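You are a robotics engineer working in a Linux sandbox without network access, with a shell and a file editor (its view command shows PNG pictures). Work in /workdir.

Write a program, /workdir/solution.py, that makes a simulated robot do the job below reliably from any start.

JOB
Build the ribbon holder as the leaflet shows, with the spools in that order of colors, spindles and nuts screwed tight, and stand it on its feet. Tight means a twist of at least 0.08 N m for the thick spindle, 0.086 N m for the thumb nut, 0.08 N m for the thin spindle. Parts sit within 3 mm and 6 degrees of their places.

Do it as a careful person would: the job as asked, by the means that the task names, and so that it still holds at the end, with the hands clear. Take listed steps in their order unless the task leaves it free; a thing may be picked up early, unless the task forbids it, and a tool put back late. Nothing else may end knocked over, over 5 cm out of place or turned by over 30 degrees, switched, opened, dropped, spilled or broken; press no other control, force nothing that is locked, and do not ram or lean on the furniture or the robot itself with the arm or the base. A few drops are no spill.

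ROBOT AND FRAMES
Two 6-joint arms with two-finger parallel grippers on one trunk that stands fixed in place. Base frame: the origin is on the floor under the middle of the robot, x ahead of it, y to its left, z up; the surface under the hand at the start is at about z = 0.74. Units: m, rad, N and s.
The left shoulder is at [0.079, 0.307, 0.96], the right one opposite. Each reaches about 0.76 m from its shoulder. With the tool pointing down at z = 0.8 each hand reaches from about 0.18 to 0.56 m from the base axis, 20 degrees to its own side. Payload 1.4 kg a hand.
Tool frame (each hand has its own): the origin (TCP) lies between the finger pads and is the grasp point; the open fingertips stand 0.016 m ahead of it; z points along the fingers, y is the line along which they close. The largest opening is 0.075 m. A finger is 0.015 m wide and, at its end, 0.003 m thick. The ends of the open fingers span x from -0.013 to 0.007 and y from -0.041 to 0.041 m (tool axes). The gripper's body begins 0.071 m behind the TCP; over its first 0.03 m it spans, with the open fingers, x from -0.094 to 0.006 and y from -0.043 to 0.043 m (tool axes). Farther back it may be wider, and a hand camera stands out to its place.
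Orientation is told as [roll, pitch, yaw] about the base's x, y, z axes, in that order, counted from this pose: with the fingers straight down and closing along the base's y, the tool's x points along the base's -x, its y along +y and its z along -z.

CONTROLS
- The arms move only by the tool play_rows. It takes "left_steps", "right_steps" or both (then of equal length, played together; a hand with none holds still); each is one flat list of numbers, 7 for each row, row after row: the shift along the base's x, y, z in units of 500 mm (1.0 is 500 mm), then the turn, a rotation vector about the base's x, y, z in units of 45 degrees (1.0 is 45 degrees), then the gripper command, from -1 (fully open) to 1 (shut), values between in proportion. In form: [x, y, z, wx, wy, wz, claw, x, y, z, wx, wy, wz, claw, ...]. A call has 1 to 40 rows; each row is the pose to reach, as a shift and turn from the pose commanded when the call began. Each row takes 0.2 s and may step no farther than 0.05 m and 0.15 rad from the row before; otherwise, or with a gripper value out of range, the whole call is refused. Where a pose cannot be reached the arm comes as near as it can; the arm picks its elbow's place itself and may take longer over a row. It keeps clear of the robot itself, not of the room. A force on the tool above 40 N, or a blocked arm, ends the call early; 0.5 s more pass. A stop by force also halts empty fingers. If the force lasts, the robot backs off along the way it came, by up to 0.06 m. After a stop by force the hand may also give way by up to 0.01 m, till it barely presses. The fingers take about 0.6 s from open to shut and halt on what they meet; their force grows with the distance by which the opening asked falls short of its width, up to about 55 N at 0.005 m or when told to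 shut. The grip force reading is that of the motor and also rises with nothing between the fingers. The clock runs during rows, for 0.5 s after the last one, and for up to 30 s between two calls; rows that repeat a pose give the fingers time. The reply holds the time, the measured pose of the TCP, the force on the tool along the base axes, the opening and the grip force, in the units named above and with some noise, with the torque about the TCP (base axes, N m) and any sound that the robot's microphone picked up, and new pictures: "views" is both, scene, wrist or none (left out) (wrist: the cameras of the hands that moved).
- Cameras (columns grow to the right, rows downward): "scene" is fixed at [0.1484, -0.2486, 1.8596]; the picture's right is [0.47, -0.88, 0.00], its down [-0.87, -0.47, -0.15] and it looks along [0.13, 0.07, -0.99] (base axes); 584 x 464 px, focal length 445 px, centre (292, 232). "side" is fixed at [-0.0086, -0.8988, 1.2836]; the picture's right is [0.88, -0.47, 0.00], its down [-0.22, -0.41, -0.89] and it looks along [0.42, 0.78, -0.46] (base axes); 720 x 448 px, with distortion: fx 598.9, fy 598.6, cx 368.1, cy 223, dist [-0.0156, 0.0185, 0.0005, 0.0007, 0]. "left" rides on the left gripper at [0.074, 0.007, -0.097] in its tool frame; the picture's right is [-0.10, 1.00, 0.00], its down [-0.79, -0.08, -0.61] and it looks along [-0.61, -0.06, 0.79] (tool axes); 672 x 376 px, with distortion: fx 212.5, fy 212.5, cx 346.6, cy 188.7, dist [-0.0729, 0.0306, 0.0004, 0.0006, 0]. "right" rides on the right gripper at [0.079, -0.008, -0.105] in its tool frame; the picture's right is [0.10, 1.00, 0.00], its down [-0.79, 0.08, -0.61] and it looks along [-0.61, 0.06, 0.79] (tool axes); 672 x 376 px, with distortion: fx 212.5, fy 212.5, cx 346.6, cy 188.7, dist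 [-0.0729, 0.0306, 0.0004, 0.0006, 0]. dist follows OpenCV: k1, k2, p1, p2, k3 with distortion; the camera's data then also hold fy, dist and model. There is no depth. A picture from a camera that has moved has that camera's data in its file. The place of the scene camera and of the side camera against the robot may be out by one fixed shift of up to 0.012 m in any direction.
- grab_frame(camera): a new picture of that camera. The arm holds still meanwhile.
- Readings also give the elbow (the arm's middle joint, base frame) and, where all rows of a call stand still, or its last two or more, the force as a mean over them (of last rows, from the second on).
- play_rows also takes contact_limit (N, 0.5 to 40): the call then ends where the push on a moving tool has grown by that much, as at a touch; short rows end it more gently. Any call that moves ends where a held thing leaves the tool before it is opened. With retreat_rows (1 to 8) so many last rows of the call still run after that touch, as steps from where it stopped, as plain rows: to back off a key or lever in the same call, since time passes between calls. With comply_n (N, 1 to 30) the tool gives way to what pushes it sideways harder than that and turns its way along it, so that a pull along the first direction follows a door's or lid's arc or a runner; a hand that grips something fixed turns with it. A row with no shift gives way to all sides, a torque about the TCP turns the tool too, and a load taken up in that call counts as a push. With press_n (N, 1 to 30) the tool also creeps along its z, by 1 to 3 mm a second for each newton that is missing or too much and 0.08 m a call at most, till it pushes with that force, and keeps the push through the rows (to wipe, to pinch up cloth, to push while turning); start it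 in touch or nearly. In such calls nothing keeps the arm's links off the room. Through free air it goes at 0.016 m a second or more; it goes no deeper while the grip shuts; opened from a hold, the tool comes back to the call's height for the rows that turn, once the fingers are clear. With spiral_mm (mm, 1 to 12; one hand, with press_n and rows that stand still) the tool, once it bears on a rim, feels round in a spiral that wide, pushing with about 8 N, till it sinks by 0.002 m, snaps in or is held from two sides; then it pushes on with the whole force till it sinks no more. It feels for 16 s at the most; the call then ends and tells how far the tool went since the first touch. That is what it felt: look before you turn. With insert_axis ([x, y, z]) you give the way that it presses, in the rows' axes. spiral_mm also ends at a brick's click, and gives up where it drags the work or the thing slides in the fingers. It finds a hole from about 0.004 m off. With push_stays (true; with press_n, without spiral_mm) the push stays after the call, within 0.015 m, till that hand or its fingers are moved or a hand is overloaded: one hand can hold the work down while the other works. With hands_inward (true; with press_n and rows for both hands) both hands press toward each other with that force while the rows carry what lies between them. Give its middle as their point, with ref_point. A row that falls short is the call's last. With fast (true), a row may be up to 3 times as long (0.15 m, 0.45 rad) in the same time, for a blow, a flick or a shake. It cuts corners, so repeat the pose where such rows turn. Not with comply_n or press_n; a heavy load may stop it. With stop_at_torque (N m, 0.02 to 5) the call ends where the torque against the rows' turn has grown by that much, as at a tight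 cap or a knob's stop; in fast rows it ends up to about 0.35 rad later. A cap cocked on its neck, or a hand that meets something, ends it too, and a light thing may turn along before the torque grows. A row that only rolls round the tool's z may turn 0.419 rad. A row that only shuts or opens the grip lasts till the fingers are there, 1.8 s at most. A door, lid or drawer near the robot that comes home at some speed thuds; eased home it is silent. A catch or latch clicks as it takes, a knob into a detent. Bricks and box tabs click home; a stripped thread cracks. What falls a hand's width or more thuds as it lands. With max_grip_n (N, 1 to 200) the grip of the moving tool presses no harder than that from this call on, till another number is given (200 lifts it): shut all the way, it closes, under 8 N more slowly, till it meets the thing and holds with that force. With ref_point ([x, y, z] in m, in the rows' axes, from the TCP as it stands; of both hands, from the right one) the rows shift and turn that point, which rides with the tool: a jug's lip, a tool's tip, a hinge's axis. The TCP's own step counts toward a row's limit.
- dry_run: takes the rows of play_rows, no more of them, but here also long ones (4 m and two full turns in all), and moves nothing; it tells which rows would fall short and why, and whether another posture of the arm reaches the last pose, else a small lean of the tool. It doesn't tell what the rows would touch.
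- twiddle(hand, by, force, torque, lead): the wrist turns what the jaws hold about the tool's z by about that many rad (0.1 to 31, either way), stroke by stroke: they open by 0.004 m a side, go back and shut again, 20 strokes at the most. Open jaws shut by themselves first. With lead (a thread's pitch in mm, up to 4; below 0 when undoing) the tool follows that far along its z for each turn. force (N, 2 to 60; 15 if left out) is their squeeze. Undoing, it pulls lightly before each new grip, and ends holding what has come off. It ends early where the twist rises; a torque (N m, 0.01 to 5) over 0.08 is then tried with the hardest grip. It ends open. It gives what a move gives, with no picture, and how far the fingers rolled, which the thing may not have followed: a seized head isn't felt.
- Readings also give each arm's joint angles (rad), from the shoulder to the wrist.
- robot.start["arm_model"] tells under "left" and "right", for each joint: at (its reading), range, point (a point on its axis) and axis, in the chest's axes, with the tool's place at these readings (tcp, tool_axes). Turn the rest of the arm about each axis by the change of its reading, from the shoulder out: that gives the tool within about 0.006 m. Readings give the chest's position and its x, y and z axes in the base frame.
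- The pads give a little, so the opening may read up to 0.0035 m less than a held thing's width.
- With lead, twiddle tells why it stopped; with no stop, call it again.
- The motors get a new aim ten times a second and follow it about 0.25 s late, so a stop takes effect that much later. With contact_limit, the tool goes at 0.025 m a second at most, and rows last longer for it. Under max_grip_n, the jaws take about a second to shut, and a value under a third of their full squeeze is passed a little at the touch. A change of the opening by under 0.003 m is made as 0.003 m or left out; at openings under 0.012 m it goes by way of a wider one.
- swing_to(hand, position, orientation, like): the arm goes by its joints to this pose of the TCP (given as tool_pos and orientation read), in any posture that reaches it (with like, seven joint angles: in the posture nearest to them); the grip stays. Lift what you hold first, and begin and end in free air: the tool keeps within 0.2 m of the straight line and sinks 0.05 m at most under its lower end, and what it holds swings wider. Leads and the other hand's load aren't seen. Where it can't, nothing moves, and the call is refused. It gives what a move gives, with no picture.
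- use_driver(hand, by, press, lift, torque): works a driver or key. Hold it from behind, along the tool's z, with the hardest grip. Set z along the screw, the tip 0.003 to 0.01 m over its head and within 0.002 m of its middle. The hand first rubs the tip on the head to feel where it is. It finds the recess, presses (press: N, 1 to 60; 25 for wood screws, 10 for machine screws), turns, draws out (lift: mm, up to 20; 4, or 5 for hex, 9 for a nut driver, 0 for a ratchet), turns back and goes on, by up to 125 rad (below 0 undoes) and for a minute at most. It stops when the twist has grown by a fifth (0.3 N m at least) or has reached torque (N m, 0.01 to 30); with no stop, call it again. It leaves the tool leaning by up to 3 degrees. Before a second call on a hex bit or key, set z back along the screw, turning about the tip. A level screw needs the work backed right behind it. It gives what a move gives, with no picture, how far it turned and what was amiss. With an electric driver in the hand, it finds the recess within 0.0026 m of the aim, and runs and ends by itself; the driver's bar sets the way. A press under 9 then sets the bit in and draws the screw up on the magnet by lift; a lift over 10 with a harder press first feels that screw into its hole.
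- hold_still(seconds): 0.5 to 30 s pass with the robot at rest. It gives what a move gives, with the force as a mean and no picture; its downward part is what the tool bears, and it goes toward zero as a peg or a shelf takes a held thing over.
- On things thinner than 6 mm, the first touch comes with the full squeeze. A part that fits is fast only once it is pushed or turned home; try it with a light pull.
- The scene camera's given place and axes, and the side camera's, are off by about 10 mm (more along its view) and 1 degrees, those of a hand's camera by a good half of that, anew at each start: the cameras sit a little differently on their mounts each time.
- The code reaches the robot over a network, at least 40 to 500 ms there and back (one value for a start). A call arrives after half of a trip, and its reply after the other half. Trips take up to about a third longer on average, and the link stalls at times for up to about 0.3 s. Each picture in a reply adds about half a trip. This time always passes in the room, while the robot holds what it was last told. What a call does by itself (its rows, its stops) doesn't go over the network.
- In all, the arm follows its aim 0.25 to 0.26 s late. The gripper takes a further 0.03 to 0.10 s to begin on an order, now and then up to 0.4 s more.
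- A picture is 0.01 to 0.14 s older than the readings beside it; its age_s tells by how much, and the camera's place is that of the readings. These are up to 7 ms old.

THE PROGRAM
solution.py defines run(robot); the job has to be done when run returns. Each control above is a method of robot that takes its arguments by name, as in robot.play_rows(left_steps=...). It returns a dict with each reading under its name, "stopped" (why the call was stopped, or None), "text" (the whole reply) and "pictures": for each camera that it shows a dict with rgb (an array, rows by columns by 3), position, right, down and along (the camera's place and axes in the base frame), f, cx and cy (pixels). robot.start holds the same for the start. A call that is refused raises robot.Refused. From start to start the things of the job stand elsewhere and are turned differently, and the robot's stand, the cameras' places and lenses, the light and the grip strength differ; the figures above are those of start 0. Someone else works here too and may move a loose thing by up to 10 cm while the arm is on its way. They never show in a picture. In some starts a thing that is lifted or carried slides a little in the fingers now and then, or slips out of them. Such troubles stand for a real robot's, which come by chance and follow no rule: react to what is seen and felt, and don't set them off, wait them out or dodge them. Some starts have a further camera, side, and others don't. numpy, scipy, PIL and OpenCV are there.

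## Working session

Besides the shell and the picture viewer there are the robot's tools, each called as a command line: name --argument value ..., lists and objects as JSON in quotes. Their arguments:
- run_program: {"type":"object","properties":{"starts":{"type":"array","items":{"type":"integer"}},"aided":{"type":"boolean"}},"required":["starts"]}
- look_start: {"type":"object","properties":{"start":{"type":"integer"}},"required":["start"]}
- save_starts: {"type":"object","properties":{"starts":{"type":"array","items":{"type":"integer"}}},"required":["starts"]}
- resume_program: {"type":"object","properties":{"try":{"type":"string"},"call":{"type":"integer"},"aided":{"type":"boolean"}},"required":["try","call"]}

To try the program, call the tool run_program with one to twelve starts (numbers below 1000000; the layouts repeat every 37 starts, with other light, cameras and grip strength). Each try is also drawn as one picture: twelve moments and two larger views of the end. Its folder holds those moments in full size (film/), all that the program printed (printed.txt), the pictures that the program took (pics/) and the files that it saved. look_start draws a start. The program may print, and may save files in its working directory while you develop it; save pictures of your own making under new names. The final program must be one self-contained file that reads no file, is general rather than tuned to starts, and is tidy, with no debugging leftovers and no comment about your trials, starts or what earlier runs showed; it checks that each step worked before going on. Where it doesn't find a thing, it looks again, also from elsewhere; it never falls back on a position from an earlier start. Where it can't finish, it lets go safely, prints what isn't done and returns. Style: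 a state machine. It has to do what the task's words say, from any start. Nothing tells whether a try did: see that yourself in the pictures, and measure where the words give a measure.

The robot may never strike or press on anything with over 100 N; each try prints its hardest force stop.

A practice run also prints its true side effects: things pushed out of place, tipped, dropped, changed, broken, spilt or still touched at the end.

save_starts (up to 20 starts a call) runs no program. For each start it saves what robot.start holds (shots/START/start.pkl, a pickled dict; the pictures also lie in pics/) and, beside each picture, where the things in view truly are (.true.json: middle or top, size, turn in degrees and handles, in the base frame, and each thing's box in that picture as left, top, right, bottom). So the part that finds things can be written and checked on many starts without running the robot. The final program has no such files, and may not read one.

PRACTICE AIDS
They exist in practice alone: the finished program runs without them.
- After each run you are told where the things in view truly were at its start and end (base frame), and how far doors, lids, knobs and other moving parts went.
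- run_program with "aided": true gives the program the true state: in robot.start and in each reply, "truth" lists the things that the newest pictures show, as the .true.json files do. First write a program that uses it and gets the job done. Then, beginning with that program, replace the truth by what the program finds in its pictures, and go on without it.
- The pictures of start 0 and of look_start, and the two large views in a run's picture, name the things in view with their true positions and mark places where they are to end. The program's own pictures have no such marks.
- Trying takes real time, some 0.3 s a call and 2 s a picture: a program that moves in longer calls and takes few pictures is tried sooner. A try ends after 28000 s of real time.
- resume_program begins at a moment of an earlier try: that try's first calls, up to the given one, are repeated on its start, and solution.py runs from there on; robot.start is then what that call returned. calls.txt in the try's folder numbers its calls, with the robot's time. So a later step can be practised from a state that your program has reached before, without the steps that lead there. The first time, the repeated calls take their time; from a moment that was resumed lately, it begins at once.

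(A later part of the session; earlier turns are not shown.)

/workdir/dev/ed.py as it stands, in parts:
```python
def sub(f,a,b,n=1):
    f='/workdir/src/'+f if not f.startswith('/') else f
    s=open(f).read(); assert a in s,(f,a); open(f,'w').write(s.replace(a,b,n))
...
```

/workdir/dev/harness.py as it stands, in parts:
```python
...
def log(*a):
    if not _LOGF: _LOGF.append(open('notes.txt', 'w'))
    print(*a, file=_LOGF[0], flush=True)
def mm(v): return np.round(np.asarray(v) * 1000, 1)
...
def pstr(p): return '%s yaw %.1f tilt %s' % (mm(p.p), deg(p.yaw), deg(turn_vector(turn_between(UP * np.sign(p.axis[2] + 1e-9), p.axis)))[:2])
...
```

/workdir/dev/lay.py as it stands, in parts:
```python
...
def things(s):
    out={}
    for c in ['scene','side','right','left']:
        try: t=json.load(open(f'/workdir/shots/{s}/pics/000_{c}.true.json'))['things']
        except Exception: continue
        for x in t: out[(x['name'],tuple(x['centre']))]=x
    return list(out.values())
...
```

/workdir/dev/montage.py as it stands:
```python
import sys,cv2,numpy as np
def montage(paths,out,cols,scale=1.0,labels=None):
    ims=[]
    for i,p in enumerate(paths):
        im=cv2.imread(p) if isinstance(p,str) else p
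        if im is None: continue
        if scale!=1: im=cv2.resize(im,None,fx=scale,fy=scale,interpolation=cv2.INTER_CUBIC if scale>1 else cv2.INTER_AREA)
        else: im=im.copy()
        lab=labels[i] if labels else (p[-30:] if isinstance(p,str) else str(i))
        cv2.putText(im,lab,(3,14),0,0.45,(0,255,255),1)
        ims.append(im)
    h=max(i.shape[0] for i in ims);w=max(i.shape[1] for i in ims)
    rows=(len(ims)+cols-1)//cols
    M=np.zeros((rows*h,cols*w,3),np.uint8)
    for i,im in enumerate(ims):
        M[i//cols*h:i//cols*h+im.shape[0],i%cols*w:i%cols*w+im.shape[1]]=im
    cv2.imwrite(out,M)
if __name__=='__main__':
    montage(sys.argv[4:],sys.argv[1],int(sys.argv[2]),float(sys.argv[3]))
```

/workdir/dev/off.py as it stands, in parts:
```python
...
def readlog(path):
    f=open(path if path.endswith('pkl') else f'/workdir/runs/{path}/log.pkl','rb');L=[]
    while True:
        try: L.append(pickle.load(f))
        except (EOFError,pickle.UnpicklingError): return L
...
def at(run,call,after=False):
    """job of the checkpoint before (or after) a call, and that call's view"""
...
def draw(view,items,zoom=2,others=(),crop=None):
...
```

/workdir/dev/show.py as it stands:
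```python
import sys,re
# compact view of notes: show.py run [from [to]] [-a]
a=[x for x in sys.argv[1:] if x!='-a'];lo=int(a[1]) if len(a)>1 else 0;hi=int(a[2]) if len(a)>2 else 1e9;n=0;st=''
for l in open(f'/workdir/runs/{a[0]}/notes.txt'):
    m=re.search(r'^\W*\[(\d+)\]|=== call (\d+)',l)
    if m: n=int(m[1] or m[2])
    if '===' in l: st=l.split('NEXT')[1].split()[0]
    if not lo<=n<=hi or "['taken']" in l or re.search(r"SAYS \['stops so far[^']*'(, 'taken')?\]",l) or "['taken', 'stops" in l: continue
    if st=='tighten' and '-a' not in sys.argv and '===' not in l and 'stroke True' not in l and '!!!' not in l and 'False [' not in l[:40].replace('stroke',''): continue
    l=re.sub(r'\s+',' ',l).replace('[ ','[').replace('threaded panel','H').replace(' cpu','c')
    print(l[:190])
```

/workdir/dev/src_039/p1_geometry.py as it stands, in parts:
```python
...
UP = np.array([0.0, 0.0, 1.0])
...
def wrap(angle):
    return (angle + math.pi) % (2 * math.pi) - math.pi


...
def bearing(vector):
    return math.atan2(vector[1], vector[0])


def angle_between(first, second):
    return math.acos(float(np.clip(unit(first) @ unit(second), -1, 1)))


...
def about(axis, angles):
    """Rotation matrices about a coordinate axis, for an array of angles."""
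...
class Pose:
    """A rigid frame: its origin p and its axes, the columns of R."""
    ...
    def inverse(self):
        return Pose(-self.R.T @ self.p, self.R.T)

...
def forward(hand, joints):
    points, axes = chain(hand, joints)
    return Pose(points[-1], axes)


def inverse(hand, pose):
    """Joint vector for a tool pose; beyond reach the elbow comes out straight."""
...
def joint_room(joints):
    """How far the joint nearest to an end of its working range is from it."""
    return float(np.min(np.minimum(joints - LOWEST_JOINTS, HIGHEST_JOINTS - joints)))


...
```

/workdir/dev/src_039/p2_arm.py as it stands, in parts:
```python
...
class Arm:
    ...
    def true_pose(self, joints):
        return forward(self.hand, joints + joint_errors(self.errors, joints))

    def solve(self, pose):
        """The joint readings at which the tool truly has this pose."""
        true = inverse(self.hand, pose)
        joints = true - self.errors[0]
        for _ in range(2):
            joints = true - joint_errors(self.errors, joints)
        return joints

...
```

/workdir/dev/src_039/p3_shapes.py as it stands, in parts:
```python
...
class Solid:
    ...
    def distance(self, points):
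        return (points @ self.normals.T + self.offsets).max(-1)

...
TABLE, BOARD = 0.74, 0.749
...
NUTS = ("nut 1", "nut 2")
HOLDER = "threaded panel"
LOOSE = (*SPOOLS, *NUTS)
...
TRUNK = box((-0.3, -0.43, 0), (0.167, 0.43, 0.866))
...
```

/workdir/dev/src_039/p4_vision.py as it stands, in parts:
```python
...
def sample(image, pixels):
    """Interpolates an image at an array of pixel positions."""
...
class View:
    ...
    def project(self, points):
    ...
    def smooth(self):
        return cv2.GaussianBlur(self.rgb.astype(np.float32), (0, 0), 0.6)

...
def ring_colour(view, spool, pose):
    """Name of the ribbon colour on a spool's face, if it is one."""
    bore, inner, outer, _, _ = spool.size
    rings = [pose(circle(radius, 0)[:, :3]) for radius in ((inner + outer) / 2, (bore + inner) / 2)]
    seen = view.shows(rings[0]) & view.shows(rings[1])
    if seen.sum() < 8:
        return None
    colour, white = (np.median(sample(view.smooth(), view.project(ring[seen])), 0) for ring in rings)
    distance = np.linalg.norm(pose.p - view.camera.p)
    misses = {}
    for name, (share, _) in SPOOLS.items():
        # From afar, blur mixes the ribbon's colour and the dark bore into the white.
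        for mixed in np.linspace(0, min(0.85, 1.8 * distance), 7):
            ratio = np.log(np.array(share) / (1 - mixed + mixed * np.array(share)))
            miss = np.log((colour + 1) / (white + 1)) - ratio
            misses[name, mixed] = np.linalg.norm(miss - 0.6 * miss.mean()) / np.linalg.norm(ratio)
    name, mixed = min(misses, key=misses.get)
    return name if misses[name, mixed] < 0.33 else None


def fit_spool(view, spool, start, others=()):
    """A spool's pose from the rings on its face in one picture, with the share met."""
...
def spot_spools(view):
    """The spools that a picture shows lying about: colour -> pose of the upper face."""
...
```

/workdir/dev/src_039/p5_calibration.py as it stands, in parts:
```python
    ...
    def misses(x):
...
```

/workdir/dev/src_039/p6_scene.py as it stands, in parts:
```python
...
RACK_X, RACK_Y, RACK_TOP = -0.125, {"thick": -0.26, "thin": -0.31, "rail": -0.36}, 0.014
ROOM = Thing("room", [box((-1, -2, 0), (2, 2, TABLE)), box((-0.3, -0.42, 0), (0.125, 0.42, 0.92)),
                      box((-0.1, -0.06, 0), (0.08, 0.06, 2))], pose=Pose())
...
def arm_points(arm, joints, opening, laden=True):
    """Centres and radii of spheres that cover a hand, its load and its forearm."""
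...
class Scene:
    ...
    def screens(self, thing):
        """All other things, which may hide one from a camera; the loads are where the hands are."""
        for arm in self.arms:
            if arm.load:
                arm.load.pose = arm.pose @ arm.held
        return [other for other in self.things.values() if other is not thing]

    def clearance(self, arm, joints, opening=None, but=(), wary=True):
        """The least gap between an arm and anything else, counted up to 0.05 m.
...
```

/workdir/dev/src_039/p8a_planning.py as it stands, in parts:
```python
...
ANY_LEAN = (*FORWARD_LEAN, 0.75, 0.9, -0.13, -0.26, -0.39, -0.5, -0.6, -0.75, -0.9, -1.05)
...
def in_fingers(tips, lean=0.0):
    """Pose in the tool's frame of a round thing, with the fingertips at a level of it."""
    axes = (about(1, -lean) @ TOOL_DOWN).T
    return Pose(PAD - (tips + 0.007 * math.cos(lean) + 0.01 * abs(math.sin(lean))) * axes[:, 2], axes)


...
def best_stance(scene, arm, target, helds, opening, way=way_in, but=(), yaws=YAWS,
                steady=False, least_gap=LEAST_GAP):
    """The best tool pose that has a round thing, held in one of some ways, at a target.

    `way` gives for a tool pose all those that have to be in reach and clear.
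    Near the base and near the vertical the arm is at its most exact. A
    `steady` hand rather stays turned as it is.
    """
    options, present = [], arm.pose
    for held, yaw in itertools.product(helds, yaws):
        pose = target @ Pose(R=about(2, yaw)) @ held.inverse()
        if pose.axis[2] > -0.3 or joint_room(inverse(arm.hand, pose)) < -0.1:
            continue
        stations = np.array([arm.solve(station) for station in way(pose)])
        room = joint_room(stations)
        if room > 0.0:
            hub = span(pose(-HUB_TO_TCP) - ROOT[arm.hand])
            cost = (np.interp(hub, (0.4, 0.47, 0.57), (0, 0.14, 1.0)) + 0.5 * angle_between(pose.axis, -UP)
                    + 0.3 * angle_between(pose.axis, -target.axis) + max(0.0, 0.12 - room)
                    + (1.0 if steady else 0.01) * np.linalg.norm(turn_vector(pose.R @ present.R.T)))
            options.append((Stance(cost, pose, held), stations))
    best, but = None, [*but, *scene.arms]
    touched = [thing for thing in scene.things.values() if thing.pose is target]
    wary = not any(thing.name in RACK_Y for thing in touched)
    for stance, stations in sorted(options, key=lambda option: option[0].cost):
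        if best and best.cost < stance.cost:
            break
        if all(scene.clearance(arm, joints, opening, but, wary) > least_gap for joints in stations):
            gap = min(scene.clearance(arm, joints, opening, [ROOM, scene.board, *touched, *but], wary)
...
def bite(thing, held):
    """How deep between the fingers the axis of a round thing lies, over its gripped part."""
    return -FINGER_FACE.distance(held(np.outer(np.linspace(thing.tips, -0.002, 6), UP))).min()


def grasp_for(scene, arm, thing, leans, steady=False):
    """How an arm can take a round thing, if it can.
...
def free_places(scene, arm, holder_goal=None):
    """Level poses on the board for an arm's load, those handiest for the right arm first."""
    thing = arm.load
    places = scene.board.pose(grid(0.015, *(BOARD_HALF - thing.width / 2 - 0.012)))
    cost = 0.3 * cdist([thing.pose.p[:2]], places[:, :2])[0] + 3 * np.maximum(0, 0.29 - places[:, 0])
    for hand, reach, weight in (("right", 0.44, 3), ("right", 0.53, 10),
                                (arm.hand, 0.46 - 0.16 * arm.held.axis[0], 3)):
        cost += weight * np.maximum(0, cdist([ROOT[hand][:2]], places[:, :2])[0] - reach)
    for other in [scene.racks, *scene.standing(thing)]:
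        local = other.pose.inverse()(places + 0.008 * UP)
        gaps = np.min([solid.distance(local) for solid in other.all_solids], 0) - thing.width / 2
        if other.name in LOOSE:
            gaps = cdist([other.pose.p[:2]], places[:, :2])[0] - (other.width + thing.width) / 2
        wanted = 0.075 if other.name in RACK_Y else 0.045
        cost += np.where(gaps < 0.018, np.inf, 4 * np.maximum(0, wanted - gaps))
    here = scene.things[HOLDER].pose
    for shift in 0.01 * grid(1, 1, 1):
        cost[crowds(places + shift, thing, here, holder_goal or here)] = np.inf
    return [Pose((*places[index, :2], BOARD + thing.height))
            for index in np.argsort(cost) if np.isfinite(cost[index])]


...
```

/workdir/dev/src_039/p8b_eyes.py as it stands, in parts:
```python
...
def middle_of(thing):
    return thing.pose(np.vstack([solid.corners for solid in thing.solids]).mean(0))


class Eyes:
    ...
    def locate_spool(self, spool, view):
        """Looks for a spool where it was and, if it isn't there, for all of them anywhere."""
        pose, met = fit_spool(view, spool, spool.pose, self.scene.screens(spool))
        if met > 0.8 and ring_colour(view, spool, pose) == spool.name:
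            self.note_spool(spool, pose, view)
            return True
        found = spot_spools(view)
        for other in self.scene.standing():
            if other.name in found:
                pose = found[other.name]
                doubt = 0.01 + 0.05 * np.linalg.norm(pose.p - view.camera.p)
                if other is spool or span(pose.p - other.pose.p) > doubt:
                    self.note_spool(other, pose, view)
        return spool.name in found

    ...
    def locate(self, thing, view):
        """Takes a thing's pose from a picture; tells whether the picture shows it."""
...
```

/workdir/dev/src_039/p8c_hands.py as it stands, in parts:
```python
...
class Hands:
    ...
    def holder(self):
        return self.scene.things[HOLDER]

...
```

```bash
cd /workdir/dev; for r in 130 144 147 112 114 115; do echo "## $r"; grep -B4 -A0 "TROUBLE" ../runs/039_start$r/notes.txt | grep -v "stops so far: ., the hardest at 40 N'\] *$\|^--\|'taken'" | sed 's/  */ /g' | cut -c1-150 | head -16; done
```

```text
## 130
 [88] locate r threaded panel True [517.7 -36.1 760.1] yaw -0.5 tilt [0.2 0.7] 1.00/64 0.98/99 
 [95] SAYS ['stops so far: 1, the hardest at 40 N', 'stopped in row 4 (right hand): the force on the tool passed its limit at 40 N (the readings are f
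!!! [97] TROUBLE place_holder ['thick'] the threaded panel didn't slide: stopped in row 4 (right hand): the force on the tool passed its limit at 40 N
 [533] locate r yellow True [388.1 -32.7 782. ] yaw 0.0 tilt [0. 0.] 
!!! [536] TROUBLE take_part ['yellow'] the fingers missed the yellow
 [731] locate r nut 2 True [ 412. -486. 755.8] yaw -0.3 tilt [13.3 -2.3] 0.95/58 
!!! [731] TROUBLE take_part ['nut 2'] the right hand can't get at the nut 2
## 144
 [589] watch [518.3 -11.8 877.2] yaw -106.8 tilt [ 1. -0.] off [-0.6 0.4 1. ] 0.84/123 
 [591] let go t 1628.3 [510.4 -48.3 866.6] yaw 162.8 tilt [-82.9 25.7] roll 97.8 aim-p [-0. 0.3 -0.9] open 21.7 F [ 0.6 -0.4 -0.1] Mz 0.04
=== call 592 time 1629.9 cpu 147 NEXT check_part ['plain panel']
!!! [594] TROUBLE check_part ['plain panel'] there is no clear way for the right arm
 [700] locate r nut 2 True [374.4 14.1 764.4] yaw 0.0 tilt [0. 0.] 0.97/59 
 [703] grip r nut 2 t 1911.9 [377.6 12. 766.2] yaw -30.1 tilt [-0.1 0.2] roll -98.1 aim-p [-0.3 0.1 0.8] open 26.7 F [-2. -1. -0.3] Mz -0.05
=== call 704 time 1913.9 cpu 157 NEXT start_thread ['nut 2']
 [705] SAYS ['stopped in row 5 (right hand): the held thing left the tool; the commanded pose is now the measured one']
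!!! [705] TROUBLE start_thread ['nut 2'] the right arm was stopped: stopped in row 5 (right hand): the held thing left the tool; the commanded pose is
 [712] locate r threaded panel True [ 412.4 -177.3 760.9] yaw -132.4 tilt [0.1 1. ] 0.14/36 0.66/304 0.66/304 
 [715] locate l threaded panel True [ 412.1 -177.1 761.3] yaw -133.0 tilt [0.1 0.6] 0.05/60 0.71/369 0.71/369 
 [717] locate l threaded panel True [ 411.5 -177.8 762.4] yaw -133.0 tilt [-0.1 0.9] 0.10/60 0.86/346 
 [718] height nut 2 None 0.00/0
!!! [718] TROUBLE check_part ['nut 2'] the nut 2 is not at its place
## 147
calibrated miss 0.19 8 [[-0.0, -0.03, 0.018, 0.046, -0.021, 0.035], [0.0, 0.0, 0.0, 0.0, 0.0, 0.0]]
calibrated miss 0.13 11 [[0.008, -0.03, 0.018, 0.046, -0.021, 0.035], [0.008, 0.002, 0.001, 0.001, -0.005, 0.013]]
!!! [34] TROUBLE survey ['thick'] the board and its racks are not to be seen
 [423] height orange 0.6 1.00/50
=== call 423 time 1239.5 cpu 236 NEXT place_holder ['teal']
=== call 423 time 1239.5 cpu 236 NEXT take_part ['teal']
 [427] locate l teal True [420.9 455.2 769. ] yaw 0.0 tilt [0. 0.] 
!!! [429] TROUBLE take_part ['teal'] the fingers missed the teal
## 112
 [102] locate l green True [594.3 49.2 781.3] yaw 0.0 tilt [0. 0.] 
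 [105] grip l green t 350.6 [585.7 53.6 776.5] yaw 150.1 tilt [-25.4 -44.5] roll 4.8 aim-p [ 0.4 -0.2 1.1] open 54.1 F [ 0.8 -0.4 0.3] Mz 0.01
 [109] let go t 358.4 [500.7 -34.4 787.8] yaw 135.1 tilt [-36.8 -36.9] roll 7.0 aim-p [-3.2 -1.2 -9.7] open 74.1 F [-0.7 1.3 1. ] Mz -0.02
 [114] locate r nut 2 True [ 654.5 -145.5 761.3] yaw -0.0 tilt [-0. 0.1] 0.94/64 0.87/60 
!!! [117] TROUBLE gather ['thick'] the fingers missed the nut 2
 [421] height teal 1.7 1.00/50
=== call 421 time 1203.7 cpu 120 NEXT place_holder ['blue']
=== call 421 time 1203.7 cpu 120 NEXT take_part ['blue']
 [425] locate l blue True [529.2 252.6 769. ] yaw 0.0 tilt [0. 0.] 
!!! [428] TROUBLE take_part ['blue'] the fingers missed the blue
## 114
 [722] height nut 1 0.8 0.96/56
=== call 722 time 1994.8 cpu 196 NEXT place_holder ['nut 2']
=== call 722 time 1994.8 cpu 196 NEXT take_part ['nut 2']
 [725] locate r nut 2 True [ 281.2 -240.7 756. ] yaw -150.9 tilt [ 0.6 -40.7] 0.40/58 0.52/58 0.60/60 
!!! [725] TROUBLE take_part ['nut 2'] the right hand can't get at the nut 2
## 115
 [149] lift None 0.08/118
 [151] lift None 0.06/117
!!! [151] TROUBLE try_thread ['thick'] the thread of the thick didn't take
 [387] locate r pink False [ 487. -120.5 769. ] yaw 0.0 tilt [0. 0.] 
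 [390] locate r pink True [ 486.6 -119.7 769. ] yaw 0.0 tilt [0. 0.] 
 [393] locate r pink False [ 486.6 -119.7 769. ] yaw 0.0 tilt [0. 0.] 
 [396] locate r pink True [ 487. -120.8 769. ] yaw 0.0 tilt [0. 0.] 
!!! [396] TROUBLE take_part ['pink'] the pink is not where it seemed to be
 [782] height nut 1 2.1 0.96/52
=== call 782 time 2132.9 cpu 231 NEXT place_holder ['nut 2']
=== call 782 time 2132.9 cpu 231 NEXT take_part ['nut 2']
 [786] locate r nut 2 True [ 238.4 -159.6 755.7] yaw -180.0 tilt [ 1.2 -38.6] 0.31/64 0.42/65 0.48/69 
!!! [786] TROUBLE take_part ['nut 2'] the right hand can't get at the nut 2
=== call 787 time 2149.0 cpu 233 NEXT take_part ['nut 2']
 [790] locate r nut 2 True [ 238. -159.1 755. ] yaw 180.0 tilt [ -0. -38.6] 0.38/64 0.27/64 0.54/68 
 [792] locate r nut 2 True [ 237.9 -158.9 755.2] yaw 150.8 tilt [ -4.5 -38.4] 0.58/60 0.58/60 0.40/60 
```

```bash
cd /workdir/dev; for a in "130 537 545" "147 430 440" "112 118 126" "112 429 436" "144 718 740"; do echo "# $a"; python3 show.py 039_start$a | grep "locate\|grip" | cut -c1-110 | head -4; done; cat > t.py <<'E'
from off import *
ims=[]
for run,c,n in (('039_start115',387,'pink'),('039_start119',338,'yellow')):
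    job,v=at(run,c);t=job.things[n]
    if n=='yellow': t.pose=Pose((0.6052,-0.1078,0.7815))
    else: t.pose=Pose((0.487,-0.1205,0.769))
    pose,met=fit_spool(v,t,t.pose,job.scene.screens(t));print(c,met,ring_colour(v,t,pose),pstr(pose),list(spot_spools(v)))
    ims.append(draw(v,[(t,pose)],2,job.scene.screens(t),500))
cv2.imwrite('/tmp/a.png',np.hstack(ims))
L=readlog('039_start130')
for c in range(92,97):
    n,k,r=L[c]
    print(c,n,[ (kk,len(vv)//7) for kk,vv in k.items() if 'steps' in kk],r.get('right_tool_pos'),r.get('right_wrist_force'),np.round(r.get('right_joint angles',0),2),(r.get('stopped')or'')[:30])
E
python3 t.py;  sed -n '/^class View/,/^def ring_colour/p' ../src/p4_vision.py
```

```text
# 130 537 545
 [540] locate r yellow True [409.1 -95.8 782. ] yaw 0.0 tilt [0. 0.] 
 [543] locate r yellow True [410.1 -97.1 782. ] yaw 0.0 tilt [0. 0.] 
# 147 430 440
 [433] locate l teal True [332.4 450.3 769. ] yaw 0.0 tilt [0. 0.] 
 [436] locate l teal True [334.4 449.8 769. ] yaw 0.0 tilt [0. 0.] 
 [438] grip l teal t 1280.9 [335.2 447.1 771.8] yaw -74.9 tilt [-0. -0.] roll -71.1 aim-p [-0. -0.2 -0.5] open
# 112 118 126
 [122] locate r nut 2 True [663.4 -143.5 761.2] yaw -0.0 tilt [-0.1 0.2] 0.95/60 
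 [125] grip r nut 2 t 403.9 [656.6 -146.1 766.8] yaw -164.9 tilt [11.1 -41.3] roll -4.2 aim-p [-0.8 0.4 0.3] o
# 112 429 436
 [433] locate l blue False [529.2 252.6 769. ] yaw 0.0 tilt [0. 0.] 
 [436] locate l blue True [474.2 260.4 769. ] yaw 0.0 tilt [0. 0.] 
# 144 718 740
 [723] locate r nut 2 True [370.7 5. 764.2] yaw 0.0 tilt [0. 0.1] 0.95/59 
 [725] grip r nut 2 t 1976.2 [373.5 3.4 769.9] yaw -29.9 tilt [0.1 0.2] roll -98.6 aim-p [-0.1 -0. -0.2] open 
 [728] locate r H True [413.3 -178.3 761.6] yaw -133.3 tilt [-0.8 0.3] 0.75/88 0.79/89 
 [736] locate r H True [412.4 -174.3 762. ] yaw -133.1 tilt [0.7 1. ] 0.78/147 0.78/147 
387 0.984375 None [ 485.9 -119.2  768.2] yaw 0.0 tilt [-0.7 -1.4] ['red']
338 0.0 None [ 605.2 -107.8  781.5] yaw 0.0 tilt [0. 0.] ['pink']
92 play_rows [('right_steps', 11)] [0.5175, -0.0457, 0.7748] [-1.1, -1.2, 2.2] [0.5  0.82 0.   1.58 0.12 1.57 0.02] 
93 play_rows [('right_steps', 21)] [0.3968, -0.1518, 0.7725] [0.9, 2.0, 3.6] [ 0.39  0.4   0.    2.44 -0.37  1.5  -0.08] 
94 play_rows [('right_steps', 5)] [0.3603, -0.1734, 0.7621] [0.1, 1.0, 0.5] [ 0.37  0.35  0.    2.56 -0.38  1.49 -0.09] 
95 play_rows [('right_steps', 4)] [0.3652, -0.1692, 0.7622] [0.6, 1.1, 1.6] [ 0.38  0.36  0.    2.51 -0.31  1.49 -0.09] stopped in row 4 (right hand):
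96 play_rows [('right_steps', 5)] [0.3642, -0.1694, 0.762] [-0.5, 0.2, -0.4] [ 0.38  0.36  0.    2.52 -0.32  1.5  -0.08] 
class View:
    """A picture of a hand's camera, with the state of the arm that took it."""

    def __init__(self, arm, picture):
        self.arm, self.joints, self.opening = arm, arm.joints, arm.opening
        self.rgb = np.ascontiguousarray(picture["rgb"], np.uint8)
        self.focal = np.array([picture["f"], picture.get("fy", picture["f"])])
        self.centre = np.array([picture["cx"], picture["cy"]])
        self.distortion = picture.get("dist", np.zeros(5))
        self.marks = {}
        self.place()

    def place(self):
        """Puts the camera where the arm's calibration now has it."""
        self.tool = self.arm.true_pose(self.joints)
        self.camera = self.tool @ self.arm.mount

    def project(self, points):
        local = (points - self.camera.p) @ self.camera.R
        depth = np.maximum(local[..., 2], 0.2 * np.abs(local[..., :2]).max(-1) + 1e-6)
        x, y = local[..., 0] / depth, local[..., 1] / depth
        k1, k2, p1, p2, k3 = self.distortion
        r2 = x * x + y * y
        gain = 1 + r2 * (k1 + r2 * (k2 + r2 * k3))
        return self.centre + self.focal * np.stack([
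            x * gain + 2 * p1 * x * y + p2 * (r2 + 2 * x * x),
            y * gain + 2 * p2 * x * y + p1 * (r2 + 2 * y * y)], -1)

    def rays(self, pixels):
        """Directions of pixels in the camera's frame."""
        matrix = np.diag([*self.focal, 1.0])
        matrix[:2, 2] = self.centre
        flat = cv2.undistortPoints(np.array(pixels, float).reshape(-1, 1, 2), matrix,
                                   np.array(self.distortion))[:, 0]
        return unit(np.column_stack([flat, np.ones(len(flat))]))

    def range_to(self, thing, pose):
        """Distance from the camera to the nearest of a thing's solids."""
        return min(np.linalg.norm(pose(solid.middle) - self.camera.p) for solid in thing.solids)

    def hand_solids(self):
        return [(self.tool, PALM)] + [
            (self.tool.shifted(side * self.opening / 2 * self.tool.R[:, 1]), finger)
            for side, finger in FINGERS.items()]

    def shows(self, points, others=()):
        """Which points are in the picture and not behind the hand or other things."""
        pixels = self.project(points)
        seen = ((pixels > 4) & (pixels < np.array(self.rgb.shape[1::-1]) - 5)).all(-1)
        screens = [(pose, solid, 0.002) for pose, solid in self.hand_solids()]
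        screens += [(thing.pose, solid, 0.001) for thing in others for solid in thing.all_solids]
        for pose, solid, grown in screens:
            local = pose.inverse()
            seen &= ~solid.hides(local(self.camera.p), local(points), grown)
        return seen

    def outline(self, thing, pose, others=()):
        """Visible edge samples of a thing: points, normals in the picture, signedness."""
        edges = thing.edges(pose.inverse()(self.camera.p))
        edges = edges[self.shows(pose(edges[:, :3]), others)]
        points = pose(edges[:, :3])
        along = unit(self.project(points + 1e-4 * edges[:, 3:6] @ pose.R.T) - self.project(points))
        return points, along[:, ::-1] * (-1, 1), edges[:, 6] > 0

    @functools.lru_cache(maxsize=4)
    def smooth(self):
        return cv2.GaussianBlur(self.rgb.astype(np.float32), (0, 0), 0.6)

    def grain(self, blur=0):
        """Per pixel, the doubled direction of the edge there; short where it is faint."""
        if blur:
            return cv2.GaussianBlur(self.grain(), (0, 0), blur)
        image = np.sqrt(cv2.GaussianBlur(self.rgb.astype(np.float32), (0, 0), 1.1) + 4)
        dx, dy = (cv2.Sobel(image, -1, *order, scale=1 / 8) for order in ((1, 0), (0, 1)))
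        xx, yy, xy = (dx * dx).sum(2), (dy * dy).sum(2), (dx * dy).sum(2)
        return np.dstack([xx - yy, 2 * xy]) / (xx + yy + 0.25 ** 2)[..., None]

    def warmth(self, others=()):
        """Per pixel, how much more red than blue there is; NaN where the table is hidden."""
        image = np.log(self.smooth() + 8)
        warmth = image[..., 0] - image[..., 2]
        hidden = np.pad(np.zeros(np.array(warmth.shape) - 2, np.uint8), 1, constant_values=1)
        screens = [(thing.pose, solid) for thing in others for solid in thing.all_solids]
        for pose, solid in self.hand_solids() + screens:
            corners = pose(solid.corners)
            if ((corners - self.camera.p) @ self.camera.axis).max() > 0:
                hull = cv2.convexHull(self.project(corners).round().astype(np.int32))
                cv2.fillConvexPoly(hidden, hull, 1)
        hidden = cv2.dilate(hidden, np.ones((7, 7), np.uint8)) > 0
        return np.where(hidden, np.nan, warmth - np.percentile(warmth[~hidden], 35))

    def edge_offsets(self, pixels, normals, signed, reach):
        """How far along its normal the edge nearest each pixel lies, and how strong it is."""
        steps = np.arange(-round(2 * reach) - 2, round(2 * reach) + 3) / 2
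        line = pixels[:, None] + steps[:, None] * normals[:, None]
        along = (normals[:, ::-1] * (-1, 1))[:, None]
        profile = sum(sample(self.smooth(), line + k * along) for k in (-1, 0, 1)) / 3
        rises, colour = profile[:, 2:] - profile[:, :-2], np.ptp(profile, axis=2)
        whitening = np.maximum(rises.max(2) + rises.min(2).clip(None, 0), colour[:, :-2] - colour[:, 2:])
        shade = np.sqrt(220 / (profile.mean((1, 2)) + 10))[:, None]
        slope = np.where(signed[:, None], shade * whitening, np.linalg.norm(rises, axis=2))
        before, middle, after = slope[:, :-2], slope[:, 1:-1], slope[:, 2:]
        peaks = np.where((middle >= before) & (middle > after), middle.clip(0), 0)
        best = (np.sqrt(peaks) * np.exp(-0.5 * (steps[2:-2] / reach) ** 2)).argmax(1)
        at = np.arange(len(best)), best
        bend = np.maximum(2 * middle[at] - before[at] - after[at], 1e-6)
        return steps[2:-2][best] + np.clip(0.25 * (after[at] - before[at]) / bend, -0.5, 0.5), peaks[at]

    def flatten(self, height, radius, cell):
        """The level plane at a height as seen from above: its points and their colours."""
        ticks = np.arange(-radius, radius, cell)
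        x, y = np.meshgrid(ticks + self.camera.p[0], ticks + self.camera.p[1])
        points = np.dstack([x, y, np.full_like(x, height)])
        return points, sample(self.smooth(), self.project(points))


def nudged(pose, step, axes):
    """A pose after a small shift and turn, both given in some axes."""
    return Pose(pose.p + axes @ step[:3], turn(axes @ step[3:]) @ pose.R)


def fit(thing, views, start, spread, others=(), axes=np.eye(3), reaches=(3, 2, 1.5, 1.5)):
    """Lays a thing's edges on those of the pictures.

    `spread` is how far its pose may be from `start`: three shifts and three
    turns in `axes`. Returns the pose, the share of its visible edges that
    were met, and their number.
    """
    step, spread = np.zeros(6), np.array(spread, float) + 1e-7
    for reach in reaches:
        pose = nudged(start, step, axes)
        slopes, offsets, weights = [np.zeros((0, 6))], [], []
        for view in views:
            points, normals, signed = view.outline(thing, pose, others)
            if not len(points):
                continue
            pixels = view.project(points)
            offset, strength = view.edge_offsets(pixels, normals, signed, reach)
            moves = [np.broadcast_to(axis, points.shape) for axis in axes.T]
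            moves += [np.cross(axis, points - pose.p) for axis in axes.T]
            moved = view.project(points + 1e-5 * np.array(moves))
            slopes.append(((moved - pixels) * normals).sum(2).T / 1e-5)
            offsets += list(offset)
            weights += list(strength ** 2 / (strength ** 2 + 6.0 ** 2))
        if len(offsets) < 12:
            return start, 0.0, len(offsets)
        slopes, offsets, weights = np.vstack(slopes), np.array(offsets), np.array(weights)
        change = np.zeros(6)
        for scale in (1.5, 0.8, 0.4, 0.25, 0.25):
            trust = weights / (1 + ((offsets - slopes @ change) / (scale * reach)) ** 2)
            change = np.linalg.solve(
                slopes.T @ (slopes * trust[:, None]) + np.diag(spread ** -2),
                slopes.T @ (trust * offsets) - step / spread ** 2)
        step = step + change
    met = (np.abs(offsets - slopes @ change) < 0.8) & (weights > 0.4)
    return nudged(start, step, axes), float(met.mean()), len(met)


def search(thing, views, starts, shifts, others=()):
    """The pose, among shifts of some poses, at which a thing's edges match best."""
    best, cell = (-1.0, starts[0]), np.linalg.norm(shifts[1] - shifts[0])
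    for start in starts:
        total, count = np.zeros(len(shifts)), 0
        for view in views:
            points, normals, _ = view.outline(thing, start, others)
            every = max(1, len(points) // 60)
            points, (nx, ny) = points[::every], normals[::every].T
            doubled = np.column_stack([nx * nx - ny * ny, 2 * nx * ny])
            grain = view.grain(int(0.45 * cell * view.focal[0] / view.range_to(thing, starts[0])))
            for first in range(0, len(shifts), 2000) if len(points) else ():
                pixels = view.project(shifts[first:first + 2000, None] + points)
                total[first:first + 2000] += (sample(grain, pixels) * doubled).sum((1, 2))
            count += len(points)
        score = total.max() / (count + 10)
        if score > best[0]:
            best = score, start.shifted(shifts[total.argmax()])
    return best[1], float(best[0])


def grid(cell, *reaches, axes=np.eye(3)):
    """Shifts that fill a box, which reaches so far along each of the axes."""
    ticks = [cell * np.arange(-round(reach / cell), round(reach / cell) + 1)
             for reach in (*reaches, 0, 0)[:3]]
    return np.stack(np.meshgrid(*ticks), -1).reshape(-1, 3) @ axes.T


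def ring_colour(view, spool, pose):
```

View /tmp/a.png

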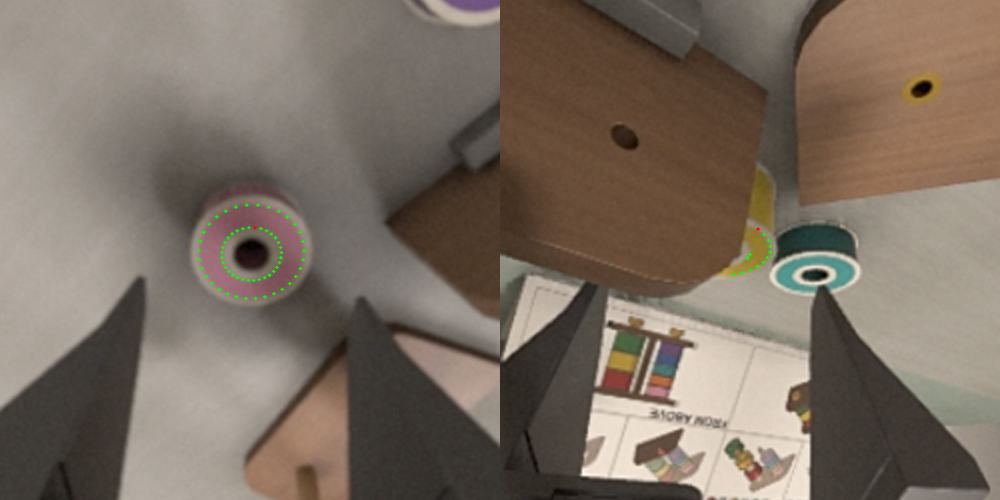

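```bash
cd /workdir/dev; cat ed.py; cat > e1.py <<'E'
from ed import *
sub('p4_vision.py','''    colour, white = (np.median(sample(view.smooth(), view.project(ring[seen])), 0) for ring in rings)
''','''    colour, white = (sample(view.smooth(), view.project(ring[seen])) + 1 for ring in rings)
    shown = np.median(np.log(colour / white), 0)
''')
sub('p4_vision.py','''            miss = np.log((colour + 1) / (white + 1)) - ratio
            misses[name, mixed] = np.linalg.norm(miss - 0.6 * miss.mean()) / np.linalg.norm(ratio)
''','''            miss = shown - ratio
            misses[name, mixed] = np.linalg.norm(miss - 0.6 * miss.mean()) / np.linalg.norm(ratio)
''')
sub('p8b_eyes.py','''ring_colour(view, spool, pose) == spool.name:''','''ring_colour(view, spool, pose) in (spool.name, None):''')
sub('p8a_planning.py','''wanted = 0.075 if other.name in RACK_Y else 0.045''','''wanted = 0.045 if other.name in (*LOOSE, HOLDER, "racks") else 0.075''')
sub('p8a_planning.py','''+ 0.3 * angle_between(pose.axis, -target.axis) + max(0.0, 0.12 - room)
''','''+ 0.3 * angle_between(pose.axis, -target.axis)
                    + max(0.0, 0.12 - room) + 2 * max(0.0, 0.7 - stations[:, 2].min())
''')
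sub('p8a_planning.py','''    Near the base and near the vertical the arm is at its most exact. A
    `steady` hand rather stays turned as it is.''','''    Near the base and near the vertical the arm is at its most exact, and with
    the elbow nearly straight it misreads forces. A `steady` hand rather stays
    turned as it is.''')
E
python3 e1.py; cat > t.py <<'E'
from off import *
import lay
for st in (3,4,8,19,24):
    T=lay.things(st);b=[t for t in T if 'board' in t['name']] or [t for t in T if 'threaded' in t['name']];b=b[0]
    B=Pose((*b['centre'][:2],BOARD),about(2,np.radians(b['yaw']+90)))
    print(st,b['name'][:8],b['centre'],b['yaw'],[(t['centre'],t.get('tilt'),mm(B.inverse()(np.array(t['centre'])))) for t in T if 'nut' in t['name']])
ims=[]
for c in (150,765):
    job,v=at('038_start24',c,True);t=job.things['nut 2'] if job.things['nut 2'].pose.p[0]<0.25 else job.things['nut 1']
    job.eyes.locate(t,v);print(pstr(t.pose),mm(job.scene.board.pose.inverse()(middle_of(t))))
    ims.append(draw(v,[(t,t.pose)],2,[],600))
cv2.imwrite('/tmp/a.png',np.hstack(ims))
job,v=at('039_start115',387);t=job.things['pink'];t.pose=Pose((0.487,-0.1205,0.769));pose,met=fit_spool(v,t,t.pose);print(ring_colour(v,t,pose))
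E
python3 t.py
```

```text
def sub(f,a,b,n=1):
    f='/workdir/src/'+f if not f.startswith('/') else f
    s=open(f).read(); assert a in s,(f,a); open(f,'w').write(s.replace(a,b,n))
def between(f,a,b,new):
    f='/workdir/src/'+f if not f.startswith('/') else f
    s=open(f).read(); i=s.index(a); j=s.index(b,i+1) if b else len(s); open(f,'w').write(s[:i]+new+s[j:])
3 ribbon h [0.495, 0.088, 0.752] -91.0 [([0.422, -0.228, 0.757], 0, array([ -67.5, -317.2,    8. ])), ([0.291, -0.237, 0.751], 42, array([-198.3, -328.5,    2. ]))]
4 ribbon h [0.423, 0.037, 0.752] -86.0 [([0.294, 0.103, 0.757], 0, array([-124.1,   74.8,    8. ])), ([0.235, -0.16, 0.751], 41, array([-201.3, -183.4,    2. ]))]
8 ribbon h [0.552, 0.068, 0.752] -91.0 [([0.469, -0.379, 0.752], 43, array([ -75.2, -448.4,    3. ])), ([0.336, -0.052, 0.748], 0, array([-213.9, -123.8,   -1. ]))]
19 ribbon h [0.534, -0.044, 0.752] -91.0 [([0.406, -0.49, 0.75], 14, array([-120.2, -448.2,    1. ])), ([0.348, 0.036, 0.757], 0, array([-187.4,   76.7,    8. ]))]
24 ribbon h [0.399, 0.093, 0.752] -90.0 [([0.197, -0.185, 0.754], 90, array([-202., -278.,    5.])), ([0.534, 0.099, 0.757], 0, array([135.,   6.,   8.]))]
[ 192.1 -180.5  754. ] yaw -171.4 tilt [  7.  -89.1] [-201.7 -274.7    1.9]
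[ 193.3 -179.6  753.3] yaw 0.9 tilt [-2.7 85.6] [-200.6 -274.3    2. ]
pink
```

View /tmp/a.png

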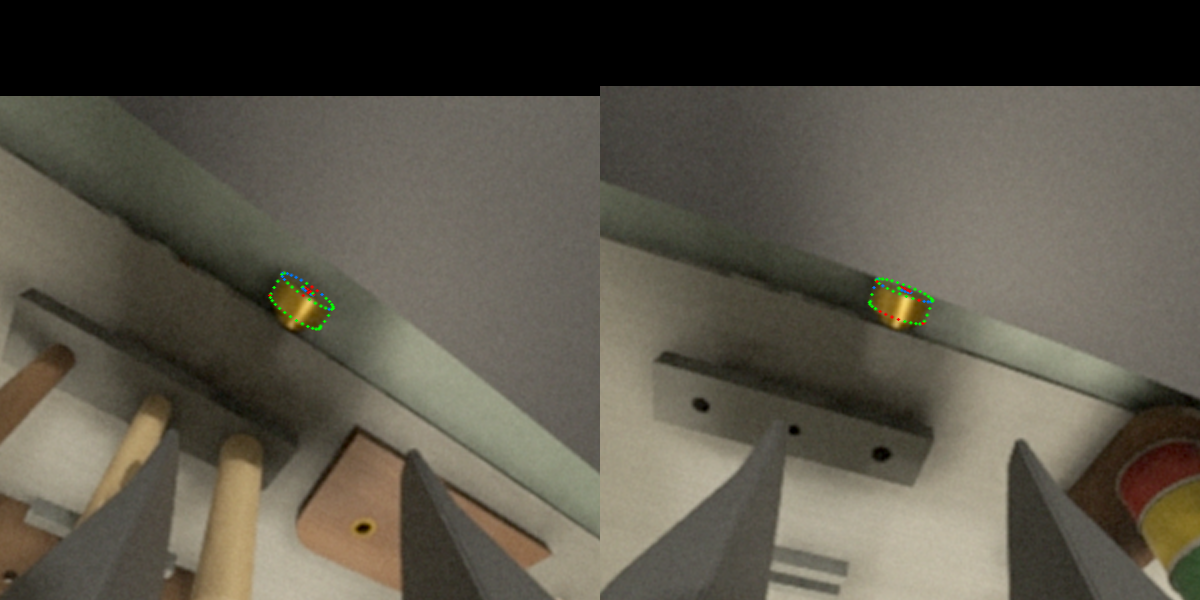

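```bash
cd /workdir/dev; grep -n "NEXT gather" -A3 ../runs/039_start115/notes.txt | cut -c1-150; cat > t.py <<'E'
from off import *
from scipy.optimize import minimize
def why(sc,arm,j,op):
    pts,rad=arm_points(arm,j,op,False);o={}
    as_read = forward(arm.hand, j) @ arm.true_pose(j).inverse()
    berth = arm.berth + np.interp(pts[:, 2], (0.775, 0.825), (0.002, 0.015))
    o['trunkT'],o['trunkR']=((TRUNK.distance(e)-rad-berth).min() for e in (pts,as_read(pts)))
    for th in [ROOM,sc.board]:
        o[th.name]=min((s.distance(th.pose.inverse()(pts))-rad).min() for s in th.all_solids)
    return o
for run,c in (('039_start115',786),('038_start78',None)):
    if c is None:
        c=[int(l.split(']')[0].split('[')[1]) for l in open(f'../runs/{run}/notes.txt') if 'locate r nut' in l and 'True [ 2' in l][0]
    job,v=at(run,c,True);t=min((job.things[n] for n in NUTS if n in job.things),key=lambda t:t.pose.p[0]);sc=job.scene;arm=job.right
    job.eyes.locate(t,v);print(run,c,pstr(t.pose),mm(sc.board.pose.inverse()(middle_of(t))))
    for op in (0.046,0.04):
      R=[]
      for y0,l0 in ((165,-1.2),(180,-1.1),(150,-1.1)):
        def ev(x):
            held=in_fingers(t.tips+x[1]*0.02,x[0])@Pose((x[2]*0.02,0,0));pose=t.pose@Pose(R=about(2,x[3]+yaw0))@held.inverse();j=arm.solve(pose)
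            o=why(sc,arm,j,op);return o,bite(t,held),joint_room(j),pose
        yaw0=wrap(math.pi-bearing(t.pose.R[:,0]))+wrap(bearing(-t.pose.axis))*0
        tiltdir=bearing(t.pose.inverse().R@-UP);yaw0=tiltdir+np.radians(y0)
        def f(x):
            o,b,r,_=ev(x);return -min(min(o.values()),b-0.004,r*0.1)*1000
        r=minimize(f,[l0,0,0,0],method='Nelder-Mead',options=dict(initial_simplex=np.vstack([[l0,0,0,0],[l0,0,0,0]+0.15*np.eye(4)]),maxfev=400))
        o,b,rm,p=ev(r.x);R.append((r.fun,np.round(r.x,2),{k:round(x*1000,1) for k,x in o.items()},round(b*1000,1),round(rm,2),np.round(p.axis,2)))
      print(op,min(R,key=lambda r:r[0]))
E
python3 t.py
```

```text
19:=== call 124 time 413.0 cpu 116 NEXT gather ['thick']
20-=== call 127 time 413.0 cpu 117 NEXT take_part ['thick']
21-  [130] locate r thick True [ 323.4 -228.5  763. ] yaw 0.0 tilt [0. 0.] 0.93/129 
22-  [132] grip r thick t 428.5 [ 322.1 -225.4  862.3] yaw 90.2 tilt [-0.   0.2] roll 97.9 aim-p [ 0.9 -0.1  0.4] open 20.7 F [1.4 0.2 0. ] Mz 0.01
039_start115 786 [ 238.4 -159.5  756.4] yaw -151.1 tilt [  4.7 -36.4] [-199.7 -183.4   -1.2]
0.046 (np.float64(-2.4328277253496955), array([-1.13,  0.17,  0.13,  0.06]), {'trunkT': np.float64(9.9), 'trunkR': np.float64(10.8), 'room': np.float64(7.0), 'board': np.float64(2.4)}, np.float64(6.4), 0.48, array([-0.46, -0.11, -0.88]))
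0.04 (np.float64(-2.5959348177643227), array([-1.1 ,  0.21,  0.31,  0.52]), {'trunkT': np.float64(2.7), 'trunkR': np.float64(3.5), 'room': np.float64(6.6), 'board': np.float64(2.6)}, np.float64(6.6), 0.55, array([-0.44, -0.05, -0.9 ]))
038_start78 725 [ 236.6 -158.2  755.5] yaw 150.8 tilt [ -3.2 -40. ] [-200.2 -181.7   -1. ]
0.046 (np.float64(-2.461128839129051), array([-1.18,  0.22,  0.22, -0.11]), {'trunkT': np.float64(2.5), 'trunkR': np.float64(6.0), 'room': np.float64(4.5), 'board': np.float64(2.5)}, np.float64(6.5), 0.64, array([-0.45,  0.14, -0.88]))
0.04 (np.float64(-2.4503370466461005), array([-1.17,  0.19,  0.15, -0.07]), {'trunkT': np.float64(2.5), 'trunkR': np.float64(6.2), 'room': np.float64(5.9), 'board': np.float64(2.5)}, np.float64(6.5), 0.63, array([-0.44,  0.1 , -0.89]))
```

```bash
cd /workdir/dev; cat > t.py <<'E'
from off import *
run='039_start115'
job,v=at(run,832,True);t=job.things['nut 2'];job,v=at(run,832);t=job.things['nut 2'];job.eyes.locate(t,v);arm=job.right;sc=job.scene
print(pstr(t.pose),'hand',pstr(arm.pose),np.round(arm.joints,2))
g=grasp_for(sc,arm,t,ANY_LEAN,True);print('plan',g and (pstr(g.pose),mm(bite(t,g.held))))
L=readlog(run)
for c in (833,834,835):
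    job.link.reply=L[c][2];j=arm.joints;print(c,pstr(arm.pose),np.round(j,2),'gap',mm(sc.clearance(arm,j,None,[t])),'board',mm(sc.clearance(arm,j,None,[t,job.holder])),'held',mm((arm.pose.inverse()@t.pose).p),L[c][2]['right_wrist_force'],L[c][2]['right_moment'], len(L[c][1]['right_steps'])//7, np.round(np.array(L[c][1]['right_steps'][-7:-4])*500,1))
print(pstr(job.holder.pose))
E
python3 t.py
```

```text
[ 237.8 -158.2  755.8] yaw -151.2 tilt [  0.6 -39.3] hand [ 259.  -181.9  813.3] yaw 166.1 tilt [20.1 25.6] [ 0.15  0.59  2.02  0.98 -0.44  0.41]
plan None
833 [ 236.3 -163.1  772.3] yaw 163.8 tilt [18.9 25.4] [ 0.23  0.66  2.14  0.77 -0.45  0.53] gap 3.8 board 3.8 held [-8.3  2.4 15. ] [-1.2, 0.2, 4.4] [-0.38, -0.38, 0.03] 19 [-23.3  20.2 -44.9]
834 [ 236.3 -162.6  772.7] yaw 163.8 tilt [19.  25.5] [ 0.23  0.66  2.14  0.77 -0.45  0.53] gap 4.1 board 4.1 held [-8.7  1.9 15.1] [-0.8, -0.3, 5.9] [-0.54, -0.5, -0.03] 12 [ 0.1  2.5 -2.5]
835 [ 234.8 -155.2  776.5] yaw 164.3 tilt [21.4 26.4] [ 0.24  0.66  2.13  0.78 -0.5   0.53] gap 5.8 board 5.8 held [-14.1  -5.5  14.8] [-2.4, 0.4, 3.8] [-0.01, 0.01, -0.02] 1 [ 0. -0. -0.]
[368.9 -99.  761.2] yaw -81.8 tilt [0.2 0.8]
```

```bash
cd /workdir/runs; for d in 03[3479]_start* 038_start*; do [ -f $d/notes.txt ] || continue; awk -v d=$d '/grip [lr] /{g=$0} /TROUBLE.*left the tool/{split(g,a,"t "); sub(/.*TROUBLE/,"",$0); print d, substr($0,1,32), substr(g,1,28)}' $d/notes.txt; done; ls -d 03[3479]_start* 038_start* | wc -l
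```

```text
033_start38  take_panel ['plain panel'] the    [528] grip r plain panel t
033_start55  take_part ['green'] the left ar   [670] grip l green t 1712.
033_start55  place_holder ['plain panel'] th   [715] grip l nut 2 t 1857.
034_start1  place_holder [] the holder met    [1132] grip r threaded pan
034_start2  slip_on ['yellow'] the right ar   [498] grip r yellow t 1440
037_start13  place_holder ['nut 1'] the hold   [830] grip r threaded pane
037_start17  place_holder ['nut 1'] the hold   [733] grip r threaded pane
037_start32  place_holder ['plain panel'] th   [496] grip r nut 2 t 1337.
039_start144  start_thread ['nut 2'] the righ   [703] grip r nut 2 t 1911.
038_start78  start_thread ['nut 1'] the righ   [619] grip r nut 1 t 1650.
54
```

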